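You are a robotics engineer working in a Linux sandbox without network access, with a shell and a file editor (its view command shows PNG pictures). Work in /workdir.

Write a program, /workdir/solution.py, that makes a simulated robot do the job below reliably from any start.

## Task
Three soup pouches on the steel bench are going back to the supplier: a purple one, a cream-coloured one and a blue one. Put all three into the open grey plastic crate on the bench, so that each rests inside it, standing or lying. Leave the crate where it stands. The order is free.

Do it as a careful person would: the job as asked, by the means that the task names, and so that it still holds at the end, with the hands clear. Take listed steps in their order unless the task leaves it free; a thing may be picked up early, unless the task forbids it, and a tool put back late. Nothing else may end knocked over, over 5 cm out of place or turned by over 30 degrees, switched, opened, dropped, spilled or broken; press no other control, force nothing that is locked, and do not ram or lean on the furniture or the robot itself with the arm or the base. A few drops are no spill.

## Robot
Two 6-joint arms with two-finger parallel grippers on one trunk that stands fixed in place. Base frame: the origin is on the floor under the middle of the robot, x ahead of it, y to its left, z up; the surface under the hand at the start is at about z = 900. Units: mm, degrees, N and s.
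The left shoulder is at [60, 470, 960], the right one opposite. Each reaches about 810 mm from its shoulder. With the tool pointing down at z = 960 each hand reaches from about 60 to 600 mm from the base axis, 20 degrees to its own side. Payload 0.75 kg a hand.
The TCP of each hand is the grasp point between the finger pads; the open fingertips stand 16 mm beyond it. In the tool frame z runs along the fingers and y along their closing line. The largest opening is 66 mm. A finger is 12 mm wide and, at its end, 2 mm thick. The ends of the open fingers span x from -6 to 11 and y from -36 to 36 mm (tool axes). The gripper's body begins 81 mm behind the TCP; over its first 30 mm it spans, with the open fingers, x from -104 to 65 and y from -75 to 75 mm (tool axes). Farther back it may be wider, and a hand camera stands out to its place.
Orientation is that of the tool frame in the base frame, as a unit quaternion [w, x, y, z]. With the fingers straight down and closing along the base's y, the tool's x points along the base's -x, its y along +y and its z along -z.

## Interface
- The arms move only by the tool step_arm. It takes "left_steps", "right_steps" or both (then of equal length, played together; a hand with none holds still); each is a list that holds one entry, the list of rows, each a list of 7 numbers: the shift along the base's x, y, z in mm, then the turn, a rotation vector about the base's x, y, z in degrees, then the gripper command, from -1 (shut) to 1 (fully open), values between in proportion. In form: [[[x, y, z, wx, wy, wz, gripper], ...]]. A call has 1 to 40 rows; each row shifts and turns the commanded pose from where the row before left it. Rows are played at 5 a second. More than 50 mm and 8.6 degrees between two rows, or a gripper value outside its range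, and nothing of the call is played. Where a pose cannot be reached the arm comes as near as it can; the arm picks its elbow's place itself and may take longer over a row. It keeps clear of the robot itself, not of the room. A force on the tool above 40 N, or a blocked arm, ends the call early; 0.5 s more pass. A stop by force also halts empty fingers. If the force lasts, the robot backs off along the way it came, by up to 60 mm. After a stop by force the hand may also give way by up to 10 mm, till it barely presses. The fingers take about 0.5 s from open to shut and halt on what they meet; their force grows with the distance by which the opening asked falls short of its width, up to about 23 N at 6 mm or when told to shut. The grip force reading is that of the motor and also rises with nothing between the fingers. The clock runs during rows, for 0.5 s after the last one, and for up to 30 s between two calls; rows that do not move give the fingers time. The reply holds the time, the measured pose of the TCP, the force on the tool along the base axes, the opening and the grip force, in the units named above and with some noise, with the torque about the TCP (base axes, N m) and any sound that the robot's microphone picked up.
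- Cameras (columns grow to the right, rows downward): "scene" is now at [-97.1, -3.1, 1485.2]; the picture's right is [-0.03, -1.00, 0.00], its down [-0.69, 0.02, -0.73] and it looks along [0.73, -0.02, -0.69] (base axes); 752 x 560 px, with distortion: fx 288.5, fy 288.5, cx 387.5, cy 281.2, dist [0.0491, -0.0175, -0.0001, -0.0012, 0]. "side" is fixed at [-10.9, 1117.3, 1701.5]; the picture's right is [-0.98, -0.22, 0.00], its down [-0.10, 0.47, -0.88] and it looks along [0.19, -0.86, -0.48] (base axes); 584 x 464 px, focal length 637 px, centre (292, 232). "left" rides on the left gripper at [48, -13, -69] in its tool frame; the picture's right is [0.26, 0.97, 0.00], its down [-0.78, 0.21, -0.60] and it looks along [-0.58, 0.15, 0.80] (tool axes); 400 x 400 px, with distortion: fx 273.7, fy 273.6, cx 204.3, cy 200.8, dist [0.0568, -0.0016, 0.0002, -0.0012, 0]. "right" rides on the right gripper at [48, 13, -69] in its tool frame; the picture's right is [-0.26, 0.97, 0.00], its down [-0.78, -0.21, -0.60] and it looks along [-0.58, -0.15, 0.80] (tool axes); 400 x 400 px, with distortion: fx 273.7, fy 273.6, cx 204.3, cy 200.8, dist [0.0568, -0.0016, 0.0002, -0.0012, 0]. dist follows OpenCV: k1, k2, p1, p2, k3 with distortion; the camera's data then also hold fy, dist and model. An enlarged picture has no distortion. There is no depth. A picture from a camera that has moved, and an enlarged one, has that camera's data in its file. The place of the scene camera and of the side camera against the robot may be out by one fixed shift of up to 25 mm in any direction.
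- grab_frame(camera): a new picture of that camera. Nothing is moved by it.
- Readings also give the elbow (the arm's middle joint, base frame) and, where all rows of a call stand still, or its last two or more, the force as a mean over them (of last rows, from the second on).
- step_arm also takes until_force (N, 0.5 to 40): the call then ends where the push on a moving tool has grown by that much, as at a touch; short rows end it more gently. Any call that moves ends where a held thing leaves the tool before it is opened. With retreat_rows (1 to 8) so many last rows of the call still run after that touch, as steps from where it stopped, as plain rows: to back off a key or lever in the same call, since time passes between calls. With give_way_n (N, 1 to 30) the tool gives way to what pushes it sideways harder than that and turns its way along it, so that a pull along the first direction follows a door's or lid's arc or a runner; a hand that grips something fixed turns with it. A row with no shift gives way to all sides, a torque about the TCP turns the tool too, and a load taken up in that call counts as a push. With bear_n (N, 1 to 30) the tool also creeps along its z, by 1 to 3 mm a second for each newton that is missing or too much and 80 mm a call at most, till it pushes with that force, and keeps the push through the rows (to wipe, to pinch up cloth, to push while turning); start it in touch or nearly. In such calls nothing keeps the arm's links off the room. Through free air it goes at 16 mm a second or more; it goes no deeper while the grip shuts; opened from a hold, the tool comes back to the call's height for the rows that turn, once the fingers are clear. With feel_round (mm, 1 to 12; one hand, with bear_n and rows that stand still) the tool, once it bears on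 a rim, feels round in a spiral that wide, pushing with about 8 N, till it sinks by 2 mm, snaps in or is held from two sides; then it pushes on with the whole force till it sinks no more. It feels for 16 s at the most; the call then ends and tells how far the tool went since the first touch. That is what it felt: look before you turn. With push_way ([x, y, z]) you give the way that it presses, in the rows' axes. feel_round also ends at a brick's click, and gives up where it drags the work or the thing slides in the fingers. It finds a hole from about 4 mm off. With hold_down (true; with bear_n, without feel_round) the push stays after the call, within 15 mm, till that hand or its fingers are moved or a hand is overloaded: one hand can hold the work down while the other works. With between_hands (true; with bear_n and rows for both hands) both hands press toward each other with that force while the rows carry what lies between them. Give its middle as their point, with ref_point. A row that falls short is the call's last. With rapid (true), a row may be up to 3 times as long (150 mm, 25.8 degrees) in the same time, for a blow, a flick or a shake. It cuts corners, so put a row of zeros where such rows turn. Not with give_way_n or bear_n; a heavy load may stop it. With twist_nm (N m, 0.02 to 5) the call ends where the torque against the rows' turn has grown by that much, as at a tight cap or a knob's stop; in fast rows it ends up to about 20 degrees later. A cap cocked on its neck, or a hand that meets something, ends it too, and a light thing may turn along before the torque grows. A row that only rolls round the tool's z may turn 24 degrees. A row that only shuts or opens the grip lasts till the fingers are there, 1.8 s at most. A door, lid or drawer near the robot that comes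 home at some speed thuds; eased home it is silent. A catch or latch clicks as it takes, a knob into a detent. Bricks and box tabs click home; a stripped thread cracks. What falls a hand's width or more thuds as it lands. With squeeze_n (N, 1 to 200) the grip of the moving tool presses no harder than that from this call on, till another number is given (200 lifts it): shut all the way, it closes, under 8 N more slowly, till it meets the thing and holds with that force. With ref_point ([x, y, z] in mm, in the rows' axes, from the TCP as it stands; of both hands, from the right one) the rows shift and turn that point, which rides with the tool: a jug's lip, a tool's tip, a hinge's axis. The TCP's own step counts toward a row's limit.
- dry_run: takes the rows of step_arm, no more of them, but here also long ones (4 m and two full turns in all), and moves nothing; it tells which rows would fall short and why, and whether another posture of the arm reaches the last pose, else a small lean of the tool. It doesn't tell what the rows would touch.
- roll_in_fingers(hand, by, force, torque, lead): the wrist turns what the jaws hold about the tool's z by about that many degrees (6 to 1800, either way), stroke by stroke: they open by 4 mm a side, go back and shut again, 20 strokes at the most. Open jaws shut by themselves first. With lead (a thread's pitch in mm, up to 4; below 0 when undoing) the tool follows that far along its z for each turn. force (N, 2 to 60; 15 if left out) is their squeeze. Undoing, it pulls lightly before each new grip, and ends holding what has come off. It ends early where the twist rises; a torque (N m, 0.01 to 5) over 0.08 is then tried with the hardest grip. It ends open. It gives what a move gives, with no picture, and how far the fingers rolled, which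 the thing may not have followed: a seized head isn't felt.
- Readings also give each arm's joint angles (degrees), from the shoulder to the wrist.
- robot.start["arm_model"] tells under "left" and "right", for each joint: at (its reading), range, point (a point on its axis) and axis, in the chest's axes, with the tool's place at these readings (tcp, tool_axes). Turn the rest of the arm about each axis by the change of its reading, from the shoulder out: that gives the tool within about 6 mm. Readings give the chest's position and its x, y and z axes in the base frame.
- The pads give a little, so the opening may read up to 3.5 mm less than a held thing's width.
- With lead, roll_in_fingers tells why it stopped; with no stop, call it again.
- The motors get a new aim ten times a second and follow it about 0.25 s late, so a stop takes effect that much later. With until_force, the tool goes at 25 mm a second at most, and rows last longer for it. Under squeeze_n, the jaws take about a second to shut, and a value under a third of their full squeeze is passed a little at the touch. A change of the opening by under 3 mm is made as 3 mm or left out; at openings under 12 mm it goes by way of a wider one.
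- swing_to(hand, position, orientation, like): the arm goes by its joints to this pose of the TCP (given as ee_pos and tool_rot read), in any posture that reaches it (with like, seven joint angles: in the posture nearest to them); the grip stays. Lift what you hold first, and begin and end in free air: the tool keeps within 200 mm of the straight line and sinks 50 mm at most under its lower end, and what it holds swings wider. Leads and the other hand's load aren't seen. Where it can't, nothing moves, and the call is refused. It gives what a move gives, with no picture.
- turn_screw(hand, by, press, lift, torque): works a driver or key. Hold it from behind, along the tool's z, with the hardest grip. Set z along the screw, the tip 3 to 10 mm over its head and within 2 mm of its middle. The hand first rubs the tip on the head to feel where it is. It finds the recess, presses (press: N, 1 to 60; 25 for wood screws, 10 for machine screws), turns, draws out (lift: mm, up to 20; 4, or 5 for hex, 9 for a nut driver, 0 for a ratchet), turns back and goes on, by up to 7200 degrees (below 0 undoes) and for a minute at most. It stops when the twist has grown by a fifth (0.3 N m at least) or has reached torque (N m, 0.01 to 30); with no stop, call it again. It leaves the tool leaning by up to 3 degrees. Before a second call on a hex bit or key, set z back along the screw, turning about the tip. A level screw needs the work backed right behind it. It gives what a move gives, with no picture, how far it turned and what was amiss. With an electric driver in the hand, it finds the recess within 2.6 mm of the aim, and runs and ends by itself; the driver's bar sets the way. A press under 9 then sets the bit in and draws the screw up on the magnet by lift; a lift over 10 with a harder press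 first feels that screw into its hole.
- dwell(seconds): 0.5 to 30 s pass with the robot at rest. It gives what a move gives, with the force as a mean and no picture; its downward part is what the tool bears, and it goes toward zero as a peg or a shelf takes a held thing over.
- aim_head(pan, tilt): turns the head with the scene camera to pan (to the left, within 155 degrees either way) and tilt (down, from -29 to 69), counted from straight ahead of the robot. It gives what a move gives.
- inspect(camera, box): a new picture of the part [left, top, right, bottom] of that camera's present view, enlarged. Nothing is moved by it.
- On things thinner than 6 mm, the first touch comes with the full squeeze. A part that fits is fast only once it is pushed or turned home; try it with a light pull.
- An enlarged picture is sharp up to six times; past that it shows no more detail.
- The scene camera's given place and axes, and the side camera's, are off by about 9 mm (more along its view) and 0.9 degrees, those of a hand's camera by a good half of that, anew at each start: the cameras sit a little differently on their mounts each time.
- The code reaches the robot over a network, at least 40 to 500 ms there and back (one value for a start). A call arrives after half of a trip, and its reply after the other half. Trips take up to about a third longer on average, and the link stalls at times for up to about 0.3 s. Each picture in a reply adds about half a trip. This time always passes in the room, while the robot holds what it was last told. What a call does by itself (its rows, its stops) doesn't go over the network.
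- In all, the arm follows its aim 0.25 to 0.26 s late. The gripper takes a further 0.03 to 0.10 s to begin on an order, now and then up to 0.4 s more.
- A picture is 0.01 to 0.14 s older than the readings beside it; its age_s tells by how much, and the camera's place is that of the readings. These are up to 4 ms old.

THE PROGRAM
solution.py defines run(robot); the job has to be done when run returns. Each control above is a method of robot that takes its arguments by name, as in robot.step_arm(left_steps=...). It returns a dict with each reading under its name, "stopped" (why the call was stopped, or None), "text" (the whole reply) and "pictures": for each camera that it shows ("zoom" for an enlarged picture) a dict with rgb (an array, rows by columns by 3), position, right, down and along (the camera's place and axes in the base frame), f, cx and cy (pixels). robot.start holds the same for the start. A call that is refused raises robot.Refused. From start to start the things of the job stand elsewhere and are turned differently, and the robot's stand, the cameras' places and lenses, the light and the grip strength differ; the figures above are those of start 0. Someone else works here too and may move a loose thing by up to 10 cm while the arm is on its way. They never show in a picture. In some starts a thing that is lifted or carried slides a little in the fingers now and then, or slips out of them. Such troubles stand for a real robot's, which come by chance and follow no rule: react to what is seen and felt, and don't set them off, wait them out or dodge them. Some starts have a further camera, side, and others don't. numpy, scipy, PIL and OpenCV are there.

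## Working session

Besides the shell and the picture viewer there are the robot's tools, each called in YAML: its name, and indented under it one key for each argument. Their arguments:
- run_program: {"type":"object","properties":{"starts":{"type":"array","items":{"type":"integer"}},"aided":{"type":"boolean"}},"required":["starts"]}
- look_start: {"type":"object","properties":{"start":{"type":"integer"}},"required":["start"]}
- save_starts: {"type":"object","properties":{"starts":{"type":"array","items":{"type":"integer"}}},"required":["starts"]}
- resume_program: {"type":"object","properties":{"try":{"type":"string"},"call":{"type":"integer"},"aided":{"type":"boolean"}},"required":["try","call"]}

Start 0 reads:
time: 0.0
left_ee_pos: [300.0, 470.2, 1157.8]
left_tool_rot: [-0.004, -0.003, 1.0, 0.0]
left_force: [-0.1, -0.6, 0.5]
left_ft_torque: [-0.03, -0.04, 0.01]
left_gripper_width: 66.0
left_grip_force: 0.1
left_joint angles: [-0.1, -19.2, 0.0, 90.8, 0.0, 108.9, 0.2]
left_elbow: [17.8, 469.9, 1262.9]
right_ee_pos: [300.3, -469.9, 1158.6]
right_tool_rot: [-0.002, 0.002, 1.0, 0.001]
right_force: [-0.3, 0.2, -0.4]
right_ft_torque: [0.04, 0.04, 0.04]
right_gripper_width: 66.0
right_grip_force: 0.0
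right_joint angles: [0.0, -19.3, 0.0, 90.7, 0.1, 108.9, 0.1]
right_elbow: [17.1, -470.0, 1263.0]
chest position: [0.0, 0.1, 960.0]
chest axes: [[1.0, 0.0, 0.0], [0.0, 1.0, 0.0], [0.0, 0.0, 1.0]]
head pan, tilt: [-1.6, 43.5]
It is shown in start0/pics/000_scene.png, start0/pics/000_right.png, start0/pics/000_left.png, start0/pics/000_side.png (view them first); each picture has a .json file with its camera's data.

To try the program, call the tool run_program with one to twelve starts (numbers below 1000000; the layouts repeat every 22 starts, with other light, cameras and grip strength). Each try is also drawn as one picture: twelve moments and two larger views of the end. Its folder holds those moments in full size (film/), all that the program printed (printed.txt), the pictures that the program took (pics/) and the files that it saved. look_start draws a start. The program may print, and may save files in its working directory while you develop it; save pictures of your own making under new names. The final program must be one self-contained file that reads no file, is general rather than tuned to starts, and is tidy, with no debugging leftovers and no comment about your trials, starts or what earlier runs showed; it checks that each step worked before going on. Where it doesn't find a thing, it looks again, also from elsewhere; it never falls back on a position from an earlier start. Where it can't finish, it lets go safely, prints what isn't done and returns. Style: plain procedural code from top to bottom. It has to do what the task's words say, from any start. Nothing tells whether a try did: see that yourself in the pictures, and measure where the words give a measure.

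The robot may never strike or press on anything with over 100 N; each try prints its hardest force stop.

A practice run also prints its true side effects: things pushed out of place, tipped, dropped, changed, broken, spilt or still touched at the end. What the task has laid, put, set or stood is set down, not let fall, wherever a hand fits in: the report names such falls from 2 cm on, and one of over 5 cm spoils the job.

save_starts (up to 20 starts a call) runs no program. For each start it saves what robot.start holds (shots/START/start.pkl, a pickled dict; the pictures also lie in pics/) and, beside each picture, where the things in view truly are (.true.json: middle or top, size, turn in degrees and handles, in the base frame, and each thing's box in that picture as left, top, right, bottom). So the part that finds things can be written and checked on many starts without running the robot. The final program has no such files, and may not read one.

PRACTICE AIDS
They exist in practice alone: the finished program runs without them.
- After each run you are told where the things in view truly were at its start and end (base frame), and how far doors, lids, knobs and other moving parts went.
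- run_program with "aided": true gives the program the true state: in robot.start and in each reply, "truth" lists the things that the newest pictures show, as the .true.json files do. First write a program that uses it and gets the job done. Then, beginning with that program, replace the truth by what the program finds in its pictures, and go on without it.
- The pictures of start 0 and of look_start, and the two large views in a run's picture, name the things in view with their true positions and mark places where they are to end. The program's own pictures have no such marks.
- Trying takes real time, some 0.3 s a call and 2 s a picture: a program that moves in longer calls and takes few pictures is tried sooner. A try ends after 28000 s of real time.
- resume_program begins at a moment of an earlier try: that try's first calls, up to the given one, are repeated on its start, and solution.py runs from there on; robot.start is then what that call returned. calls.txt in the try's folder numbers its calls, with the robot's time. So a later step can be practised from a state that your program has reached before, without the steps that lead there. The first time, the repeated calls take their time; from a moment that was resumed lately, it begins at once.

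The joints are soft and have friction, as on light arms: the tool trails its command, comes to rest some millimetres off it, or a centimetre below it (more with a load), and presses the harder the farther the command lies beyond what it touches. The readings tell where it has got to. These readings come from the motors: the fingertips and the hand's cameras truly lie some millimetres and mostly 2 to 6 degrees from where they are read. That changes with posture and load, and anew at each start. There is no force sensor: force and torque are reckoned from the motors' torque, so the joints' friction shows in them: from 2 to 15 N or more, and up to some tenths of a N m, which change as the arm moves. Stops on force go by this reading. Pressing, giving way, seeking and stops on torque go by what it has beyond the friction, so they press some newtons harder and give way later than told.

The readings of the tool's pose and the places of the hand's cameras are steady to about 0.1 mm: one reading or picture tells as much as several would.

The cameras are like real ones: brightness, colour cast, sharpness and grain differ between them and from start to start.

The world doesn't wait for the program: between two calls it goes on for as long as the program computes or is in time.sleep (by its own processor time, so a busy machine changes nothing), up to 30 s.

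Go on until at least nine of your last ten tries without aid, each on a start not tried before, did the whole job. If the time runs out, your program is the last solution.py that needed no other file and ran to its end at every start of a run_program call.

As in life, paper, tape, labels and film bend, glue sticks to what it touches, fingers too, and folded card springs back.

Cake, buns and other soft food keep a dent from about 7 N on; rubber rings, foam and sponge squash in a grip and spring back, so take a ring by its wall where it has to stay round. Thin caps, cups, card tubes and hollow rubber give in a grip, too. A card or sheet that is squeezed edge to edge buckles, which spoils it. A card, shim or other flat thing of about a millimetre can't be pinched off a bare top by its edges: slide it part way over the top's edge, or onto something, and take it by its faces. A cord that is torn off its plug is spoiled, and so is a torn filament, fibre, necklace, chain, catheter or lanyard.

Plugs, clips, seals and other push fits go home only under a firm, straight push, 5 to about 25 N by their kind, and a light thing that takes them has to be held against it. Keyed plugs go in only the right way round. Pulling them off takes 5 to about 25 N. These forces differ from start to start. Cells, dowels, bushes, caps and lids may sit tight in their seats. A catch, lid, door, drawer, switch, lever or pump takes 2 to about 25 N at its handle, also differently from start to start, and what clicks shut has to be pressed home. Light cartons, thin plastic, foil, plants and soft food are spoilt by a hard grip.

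```bash
cd /workdir; ls -laR . | head -60; cat start0/pics/*.json; nproc; python3 -c "import cv2, scipy, numpy; print(cv2.__version__, scipy.__version__, numpy.__version__)"; pip list 2>/dev/null
```

```text
.:
total 16
drwxr-xr-x  4 agent agent 4096 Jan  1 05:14 .
drwxr-xr-x 22 root  root  4096 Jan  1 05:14 ..
drwxr-xr-x  2 agent agent 4096 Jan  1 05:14 pics
drwxr-xr-x  3 agent agent 4096 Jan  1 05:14 start0

./pics:
total 8
drwxr-xr-x 2 agent agent 4096 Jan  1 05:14 .
drwxr-xr-x 4 agent agent 4096 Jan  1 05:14 ..

./start0:
total 12
drwxr-xr-x 3 agent agent 4096 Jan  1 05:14 .
drwxr-xr-x 4 agent agent 4096 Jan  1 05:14 ..
drwxr-xr-x 2 agent agent 4096 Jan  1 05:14 pics

./start0/pics:
total 1400
drwxr-xr-x 2 agent agent   4096 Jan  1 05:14 .
drwxr-xr-x 3 agent agent   4096 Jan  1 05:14 ..
-rw-r--r-- 1 agent agent    275 Jan  1  1970 000_left.json
-rw-r--r-- 1 agent agent 211449 Jan  1  1970 000_left.png
-rw-r--r-- 1 agent agent    278 Jan  1  1970 000_right.json
-rw-r--r-- 1 agent agent 245628 Jan  1  1970 000_right.png
-rw-r--r-- 1 agent agent    276 Jan  1  1970 000_scene.json
-rw-r--r-- 1 agent agent 563541 Jan  1  1970 000_scene.png
-rw-r--r-- 1 agent agent    196 Jan  1  1970 000_side.json
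-rw-r--r-- 1 agent agent 381265 Jan  1  1970 000_side.png
{"position": [253.7, 457.5, 1227.5], "right": [-0.2612, 0.9653, 0.0013], "down": [0.7801, 0.2103, 0.5893], "along": [0.5686, 0.1549, -0.8079], "f": 273.7, "cx": 204.3, "cy": 200.8, "fy": 273.6, "dist": [0.0568, -0.0016, 0.0002, -0.0012, 0], "model": "radial", "age_s": 0.084}{"position": [251.8, -456.3, 1228.5], "right": [0.2593, 0.9658, -0.0006], "down": [0.7782, -0.2086, 0.5925], "along": [0.5721, -0.1541, -0.8056], "f": 273.7, "cx": 204.3, "cy": 200.8, "fy": 273.6, "dist": [0.0568, -0.0016, 0.0002, -0.0012, 0], "model": "radial", "age_s": 0.097}{"position": [-97.1, -3.1, 1485.2], "right": [-0.0278, -0.9996, 0.0], "down": [-0.6878, 0.0192, -0.7256], "along": [0.7253, -0.0202, -0.6881], "f": 288.5, "cx": 387.5, "cy": 281.2, "fy": 288.5, "dist": [0.0491, -0.0175, -0.0001, -0.0012, 0], "model": "radial", "age_s": 0.105}{"position": [-10.9, 1117.3, 1701.5], "right": [-0.9764, -0.2159, 0.0], "down": [-0.103, 0.4657, -0.8789], "along": [0.1897, -0.8582, -0.477], "f": 637.4, "cx": 292.0, "cy": 232.0, "age_s": 0.098}2
4.12.0 1.16.1 2.3.5
```

View /workdir/start0/pics/000_scene.png

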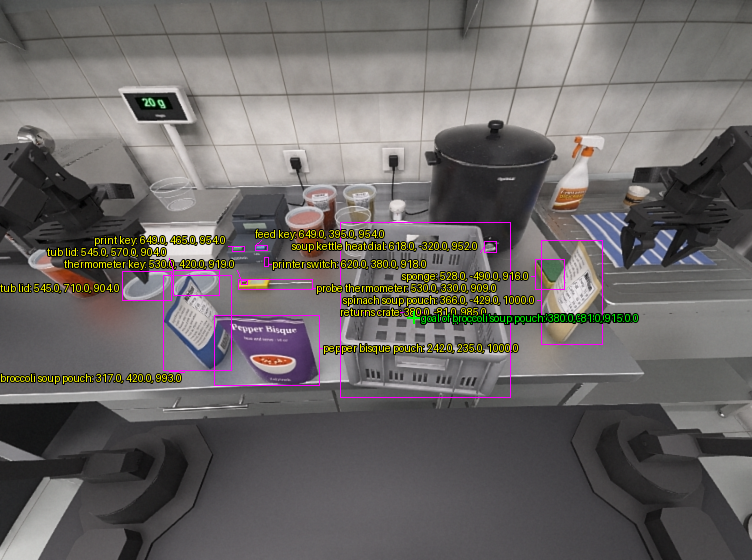

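View /workdir/start0/pics/000_right.png

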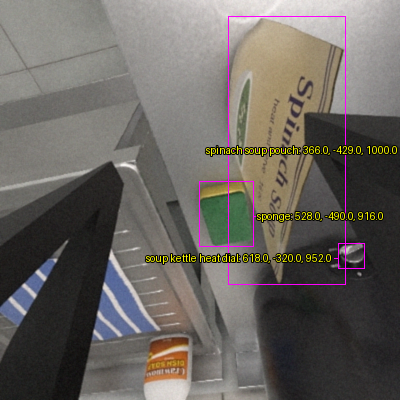

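View /workdir/start0/pics/000_left.png

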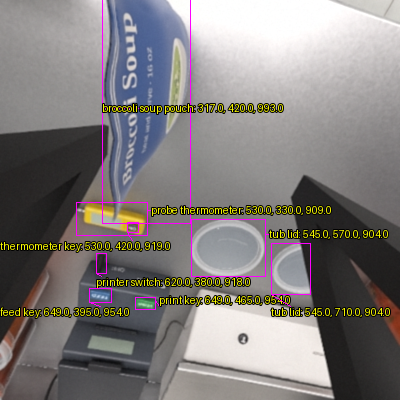

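View /workdir/start0/pics/000_side.png

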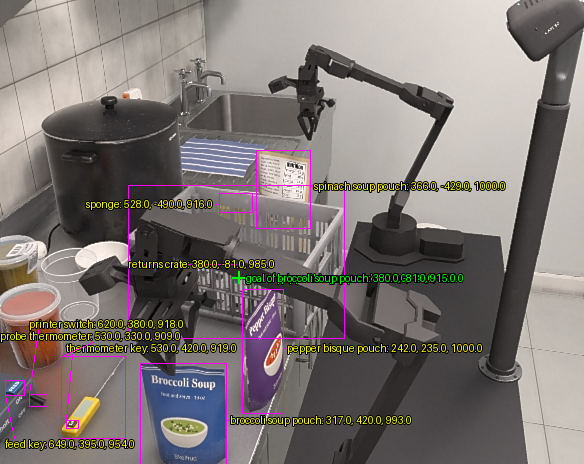

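save_starts:
  starts: [0,1,2,3,4,5,6,7,8,9,10,11,12,13,14,15,16,17,18,19]

```text
shots/0: start.pkl, pics/000_scene.true.json, pics/000_right.true.json, pics/000_left.true.json, pics/000_side.true.json
shots/1: start.pkl, pics/000_scene.true.json, pics/000_right.true.json, pics/000_left.true.json, pics/000_side.true.json
shots/2: start.pkl, pics/000_scene.true.json, pics/000_right.true.json, pics/000_left.true.json, pics/000_side.true.json
shots/3: start.pkl, pics/000_scene.true.json, pics/000_right.true.json, pics/000_left.true.json, pics/000_side.true.json
shots/4: start.pkl, pics/000_scene.true.json, pics/000_right.true.json, pics/000_left.true.json, pics/000_side.true.json
shots/5: start.pkl, pics/000_scene.true.json, pics/000_right.true.json, pics/000_left.true.json, pics/000_side.true.json
shots/6: start.pkl, pics/000_scene.true.json, pics/000_right.true.json, pics/000_left.true.json, pics/000_side.true.json
shots/7: start.pkl, pics/000_scene.true.json, pics/000_right.true.json, pics/000_left.true.json, pics/000_side.true.json
shots/8: start.pkl, pics/000_scene.true.json, pics/000_right.true.json, pics/000_left.true.json, pics/000_side.true.json
shots/9: start.pkl, pics/000_scene.true.json, pics/000_right.true.json, pics/000_left.true.json, pics/000_side.true.json
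shots/10: start.pkl, pics/000_scene.true.json, pics/000_right.true.json, pics/000_left.true.json, pics/000_side.true.json
shots/11: start.pkl, pics/000_scene.true.json, pics/000_right.true.json, pics/000_left.true.json, pics/000_side.true.json
shots/12: start.pkl, pics/000_scene.true.json, pics/000_right.true.json, pics/000_left.true.json, pics/000_side.true.json
shots/13: start.pkl, pics/000_scene.true.json, pics/000_right.true.json, pics/000_left.true.json, pics/000_side.true.json
shots/14: start.pkl, pics/000_scene.true.json, pics/000_right.true.json, pics/000_left.true.json, pics/000_side.true.json
shots/15: start.pkl, pics/000_scene.true.json, pics/000_right.true.json, pics/000_left.true.json, pics/000_side.true.json
shots/16: start.pkl, pics/000_scene.true.json, pics/000_right.true.json, pics/000_left.true.json, pics/000_side.true.json
shots/17: start.pkl, pics/000_scene.true.json, pics/000_right.true.json, pics/000_left.true.json, pics/000_side.true.json
shots/18: start.pkl, pics/000_scene.true.json, pics/000_right.true.json, pics/000_left.true.json, pics/000_side.true.json
shots/19: start.pkl, pics/000_scene.true.json, pics/000_right.true.json, pics/000_left.true.json, pics/000_side.true.json
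```

```bash
cd /workdir; ls -R shots/0; cat shots/0/pics/000_scene.true.json; python3 -c "
import pickle,pprint
s=pickle.load(open('shots/0/start.pkl','rb'))
for k,v in s.items():
    if k=='pictures':
        for c,p in v.items(): print(c,{a:(b if a!='rgb' else b.shape) for a,b in p.items()})
    else: print(k, repr(v))
"
```

```text
shots/0:
pics
start.pkl

shots/0/pics:
000_left.json
000_left.png
000_left.true.json
000_right.json
000_right.png
000_right.true.json
000_scene.json
000_scene.png
000_scene.true.json
000_side.json
000_side.png
000_side.true.json
{"time_s": 0.0, "things": [{"name": "pepper bisque pouch", "centre": [242.0, 235.0, 1000.0], "size": [160.0, 57.0, 200.0], "yaw": -95.0, "tilt": 0, "foot_top_z": [900.0, 1100.0], "box": [214, 315, 319, 385]}, {"name": "returns crate", "centre": [380.0, -81.0, 985.0], "size": [400.0, 300.0, 170.0], "yaw": -7.0, "tilt": 0, "foot_top_z": [900.0, 1070.0], "handles": [[186.0, -58.0, 1055.0], [574.0, -104.0, 1055.0]], "box": [340, 222, 510, 397]}, {"name": "spinach soup pouch", "centre": [366.0, -429.0, 1000.0], "size": [160.0, 57.0, 200.0], "yaw": -14.0, "tilt": 0, "foot_top_z": [900.0, 1100.0], "box": [541, 240, 602, 344]}, {"name": "broccoli soup pouch", "centre": [317.0, 420.0, 993.0], "size": [130.0, 57.0, 186.0], "yaw": -174.0, "tilt": 0, "foot_top_z": [900.0, 1086.0], "box": [163, 275, 231, 370]}, {"name": "sponge", "centre": [528.0, -490.0, 916.0], "corners": [[573.0, -520.0, 929.0], [573.0, -460.0, 903.0], [483.0, -460.0, 903.0], [483.0, -520.0, 903.0]], "top_z": 932.0, "box": [535, 259, 564, 289]}, {"name": "thermometer key", "centre": [530.0, 420.0, 919.0], "handles": [[530.0, 420.0, 922.0]], "moves": "slides", "axis": [0.0, 0.0, -1.0], "now": -0.0, "shut_open": [0.0, 2.0], "box": [241, 280, 247, 284]}, {"name":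 "probe thermometer", "centre": [530.0, 330.0, 909.0], "size": [210.0, 30.0, 18.0], "yaw": -90.0, "tilt": 0, "foot_top_z": [900.0, 918.0], "box": [238, 279, 312, 289]}, {"name": "tub lid", "centre": [545.0, 570.0, 904.0], "size": [117.0, 117.0, 9.0], "yaw": -90.0, "tilt": 0, "foot_top_z": [900.0, 909.0], "box": [173, 270, 219, 295]}, {"name": "print key", "centre": [649.0, 465.0, 954.0], "handles": [[649.0, 465.0, 957.0]], "moves": "slides", "axis": [0.0, 0.0, -1.0], "now": -0.0, "shut_open": [0.0, 2.0], "box": [232, 246, 244, 251]}, {"name": "soup kettle heat dial", "centre": [618.0, -320.0, 952.0], "handles": [[619.0, -320.0, 952.0]], "moves": "turns", "axis": [-1.0, 0.0, 0.0], "pivot": [628.0, -320.0, 952.0], "now": 140.0, "shut_open": [210.0, 0.0], "box": [484, 241, 496, 252]}, {"name": "printer switch", "centre": [620.0, 380.0, 918.0], "handles": [[613.0, 380.0, 915.0]], "moves": "turns", "axis": [0.0, 1.0, 0.0], "pivot": [635.0, 380.0, 925.0], "now": -24.0, "shut_open": [-24.0, 24.0], "box": [264, 257, 268, 266]}, {"name": "feed key", "centre": [649.0, 395.0, 954.0], "handles": [[649.0, 395.0, 957.0]], "moves": "slides", "axis": [0.0, 0.0, -1.0], "now": -0.0, "shut_open": [0.0, 2.0], "box": [255, 245, 267, 250]}, {"name": "tub lid", "centre": [545.0, 710.0, 904.0], "size": [117.0, 117.0, 9.0], "yaw": -90.0, "tilt": 0, "foot_top_z": [900.0, 909.0], "box": [122, 271, 171, 300]}]}stopped None
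text 'time: 0.0\nleft_ee_pos: [300.0, 470.2, 1157.8]\nleft_tool_rot: [-0.004, -0.003, 1.0, 0.0]\nleft_force: [-0.1, -0.6, 0.5]\nleft_ft_torque: [-0.03, -0.04, 0.01]\nleft_gripper_width: 66.0\nleft_grip_force: 0.1\nleft_joint angles: [-0.1, -19.2, 0.0, 90.8, 0.0, 108.9, 0.2]\nleft_elbow: [17.8, 469.9, 1262.9]\nright_ee_pos: [300.3, -469.9, 1158.6]\nright_tool_rot: [-0.002, 0.002, 1.0, 0.001]\nright_force: [-0.3, 0.2, -0.4]\nright_ft_torque: [0.04, 0.04, 0.04]\nright_gripper_width: 66.0\nright_grip_force: 0.0\nright_joint angles: [0.0, -19.3, 0.0, 90.7, 0.1, 108.9, 0.1]\nright_elbow: [17.1, -470.0, 1263.0]\nchest position: [0.0, 0.1, 960.0]\nchest axes: [[1.0, 0.0, 0.0], [0.0, 1.0, 0.0], [0.0, 0.0, 1.0]]\nhead pan, tilt: [-1.6, 43.5]'
time 0.0
left_ee_pos [300.0, 470.2, 1157.8]
left_tool_rot [-0.004, -0.003, 1.0, 0.0]
left_force [-0.1, -0.6, 0.5]
left_ft_torque [-0.03, -0.04, 0.01]
left_gripper_width 66.0
left_grip_force 0.1
left_joint angles [-0.1, -19.2, 0.0, 90.8, 0.0, 108.9, 0.2]
left_elbow [17.8, 469.9, 1262.9]
right_ee_pos [300.3, -469.9, 1158.6]
right_tool_rot [-0.002, 0.002, 1.0, 0.001]
right_force [-0.3, 0.2, -0.4]
right_ft_torque [0.04, 0.04, 0.04]
right_gripper_width 66.0
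right_grip_force 0.0
right_joint angles [0.0, -19.3, 0.0, 90.7, 0.1, 108.9, 0.1]
right_elbow [17.1, -470.0, 1263.0]
chest position [0.0, 0.1, 960.0]
chest axes [[1.0, 0.0, 0.0], [0.0, 1.0, 0.0], [0.0, 0.0, 1.0]]
head pan, tilt [-1.6, 43.5]
scene {'position': array([ -97.1,   -3.1, 1485.2]), 'right': array([-0.0278, -0.9996,  0.    ]), 'down': array([-0.6878,  0.0192, -0.7256]), 'along': array([ 0.7253, -0.0202, -0.6881]), 'f': 288.5, 'cx': 387.5, 'cy': 281.2, 'fy': 288.5, 'dist': array([ 0.0491, -0.0175, -0.0001, -0.0012,  0.    ]), 'model': 'radial', 'age_s': 0.105, 'rgb': (560, 752, 3)}
right {'position': array([ 251.8, -456.3, 1228.5]), 'right': array([ 2.593e-01,  9.658e-01, -6.000e-04]), 'down': array([ 0.7782, -0.2086,  0.5925]), 'along': array([ 0.5721, -0.1541, -0.8056]), 'f': 273.7, 'cx': 204.3, 'cy': 200.8, 'fy': 273.6, 'dist': array([ 0.0568, -0.0016,  0.0002, -0.0012,  0.    ]), 'model': 'radial', 'age_s': 0.097, 'rgb': (400, 400, 3)}
left {'position': array([ 253.7,  457.5, 1227.5]), 'right': array([-0.2612,  0.9653,  0.0013]), 'down': array([0.7801, 0.2103, 0.5893]), 'along': array([ 0.5686,  0.1549, -0.8079]), 'f': 273.7, 'cx': 204.3, 'cy': 200.8, 'fy': 273.6, 'dist': array([ 0.0568, -0.0016,  0.0002, -0.0012,  0.    ]), 'model': 'radial', 'age_s': 0.084, 'rgb': (400, 400, 3)}
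side {'position': array([ -10.9, 1117.3, 1701.5]), 'right': array([-0.9764, -0.2159,  0.    ]), 'down': array([-0.103 ,  0.4657, -0.8789]), 'along': array([ 0.1897, -0.8582, -0.477 ]), 'f': 637.4, 'cx': 292.0, 'cy': 232.0, 'age_s': 0.098, 'rgb': (464, 584, 3)}
arm_model {'left': {'at': [-0.12, -19.21, 0.0, 90.83, 0.04, 108.95, 0.16], 'range': [[-175.0, 175.0], [-104.0, 70.0], [0.0, 0.0], [2.0, 178.0], [-175.0, 175.0], [-105.0, 126.0], [-175.0, 175.0]], 'point': [[60.0, 470.0, -48.0], [60.0, 470.0, 0.0], [60.0, 470.0, 0.0], [17.5, 469.9, 302.9], [207.3, 470.3, 366.0], [302.2, 470.5, 397.5], [301.2, 470.4, 292.8]], 'axis': [[0.0, 0.0, -1.0], [-0.0021, 1.0, 0.0], [0.0, 0.0, 0.0], [-0.0021, 1.0, 0.0], [-0.949, -0.002, -0.3153], [-0.0019, 1.0, -0.0007], [0.0098, 0.0007, 1.0]], 'slides': [False, False, False, False, False, False, False], 'tcp': [300.3, 470.4, 197.8], 'tool_axes': [[-0.9999, -0.0055, 0.009], [-0.0055, 1.0, -0.0007], [-0.009, -0.0007, -1.0]]}, 'right': {'at': [-0.04, -19.29, 0.0, 90.75, 0.06, 108.88, 0.14], 'range': [[-175.0, 175.0], [-104.0, 70.0], [0.0, 0.0], [2.0, 178.0], [-175.0, 175.0], [-105.0, 126.0], [-175.0, 175.0]], 'point': [[60.0, -470.0, -48.1], [60.0, -470.0, 0.0], [60.0, -470.0, 0.0], [17.1, -470.0, 302.8], [206.7, -470.1, 366.4], [301.6, -470.2, 398.2], [300.9, -470.1, 293.5]], 'axis': [[0.0, 0.0, 1.0], [0.0007, 1.0, 0.0], [0.0, 0.0, 0.0], [0.0007, 1.0, 0.0], [0.9481, -0.0007, 0.3179], [0.0004, 1.0, 0.001], [-0.006, 0.001, -1.0]], 'slides': [False, False, False, False, False, False, False], 'tcp': [300.4, -470.0, 198.5], 'tool_axes': [[-1.0, 0.0036, 0.0052], [0.0036, 1.0, 0.001], [-0.0052, 0.001, -1.0]]}}
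```

save_starts:
  starts: [20,21,22,23,24,25,26,27,28,29,30,31,32,33,34,35,36,37,38,39]

```text
shots/20: start.pkl, pics/000_scene.true.json, pics/000_right.true.json, pics/000_left.true.json, pics/000_side.true.json
shots/21: start.pkl, pics/000_scene.true.json, pics/000_right.true.json, pics/000_left.true.json, pics/000_side.true.json
shots/22: start.pkl, pics/000_scene.true.json, pics/000_right.true.json, pics/000_left.true.json, pics/000_side.true.json
shots/23: start.pkl, pics/000_scene.true.json, pics/000_right.true.json, pics/000_left.true.json, pics/000_side.true.json
shots/24: start.pkl, pics/000_scene.true.json, pics/000_right.true.json, pics/000_left.true.json, pics/000_side.true.json
shots/25: start.pkl, pics/000_scene.true.json, pics/000_right.true.json, pics/000_left.true.json, pics/000_side.true.json
shots/26: start.pkl, pics/000_scene.true.json, pics/000_right.true.json, pics/000_left.true.json, pics/000_side.true.json
shots/27: start.pkl, pics/000_scene.true.json, pics/000_right.true.json, pics/000_left.true.json, pics/000_side.true.json
shots/28: start.pkl, pics/000_scene.true.json, pics/000_right.true.json, pics/000_left.true.json, pics/000_side.true.json
shots/29: start.pkl, pics/000_scene.true.json, pics/000_right.true.json, pics/000_left.true.json, pics/000_side.true.json
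shots/30: start.pkl, pics/000_scene.true.json, pics/000_right.true.json, pics/000_left.true.json, pics/000_side.true.json
shots/31: start.pkl, pics/000_scene.true.json, pics/000_right.true.json, pics/000_left.true.json, pics/000_side.true.json
shots/32: start.pkl, pics/000_scene.true.json, pics/000_right.true.json, pics/000_left.true.json, pics/000_side.true.json
shots/33: start.pkl, pics/000_scene.true.json, pics/000_right.true.json, pics/000_left.true.json, pics/000_side.true.json
shots/34: start.pkl, pics/000_scene.true.json, pics/000_right.true.json, pics/000_left.true.json, pics/000_side.true.json
shots/35: start.pkl, pics/000_scene.true.json, pics/000_right.true.json, pics/000_left.true.json, pics/000_side.true.json
shots/36: start.pkl, pics/000_scene.true.json, pics/000_right.true.json, pics/000_left.true.json, pics/000_side.true.json
shots/37: start.pkl, pics/000_scene.true.json, pics/000_right.true.json, pics/000_left.true.json, pics/000_side.true.json
shots/38: start.pkl, pics/000_scene.true.json, pics/000_right.true.json, pics/000_left.true.json, pics/000_side.true.json
shots/39: start.pkl, pics/000_scene.true.json, pics/000_right.true.json, pics/000_left.true.json, pics/000_side.true.json
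```

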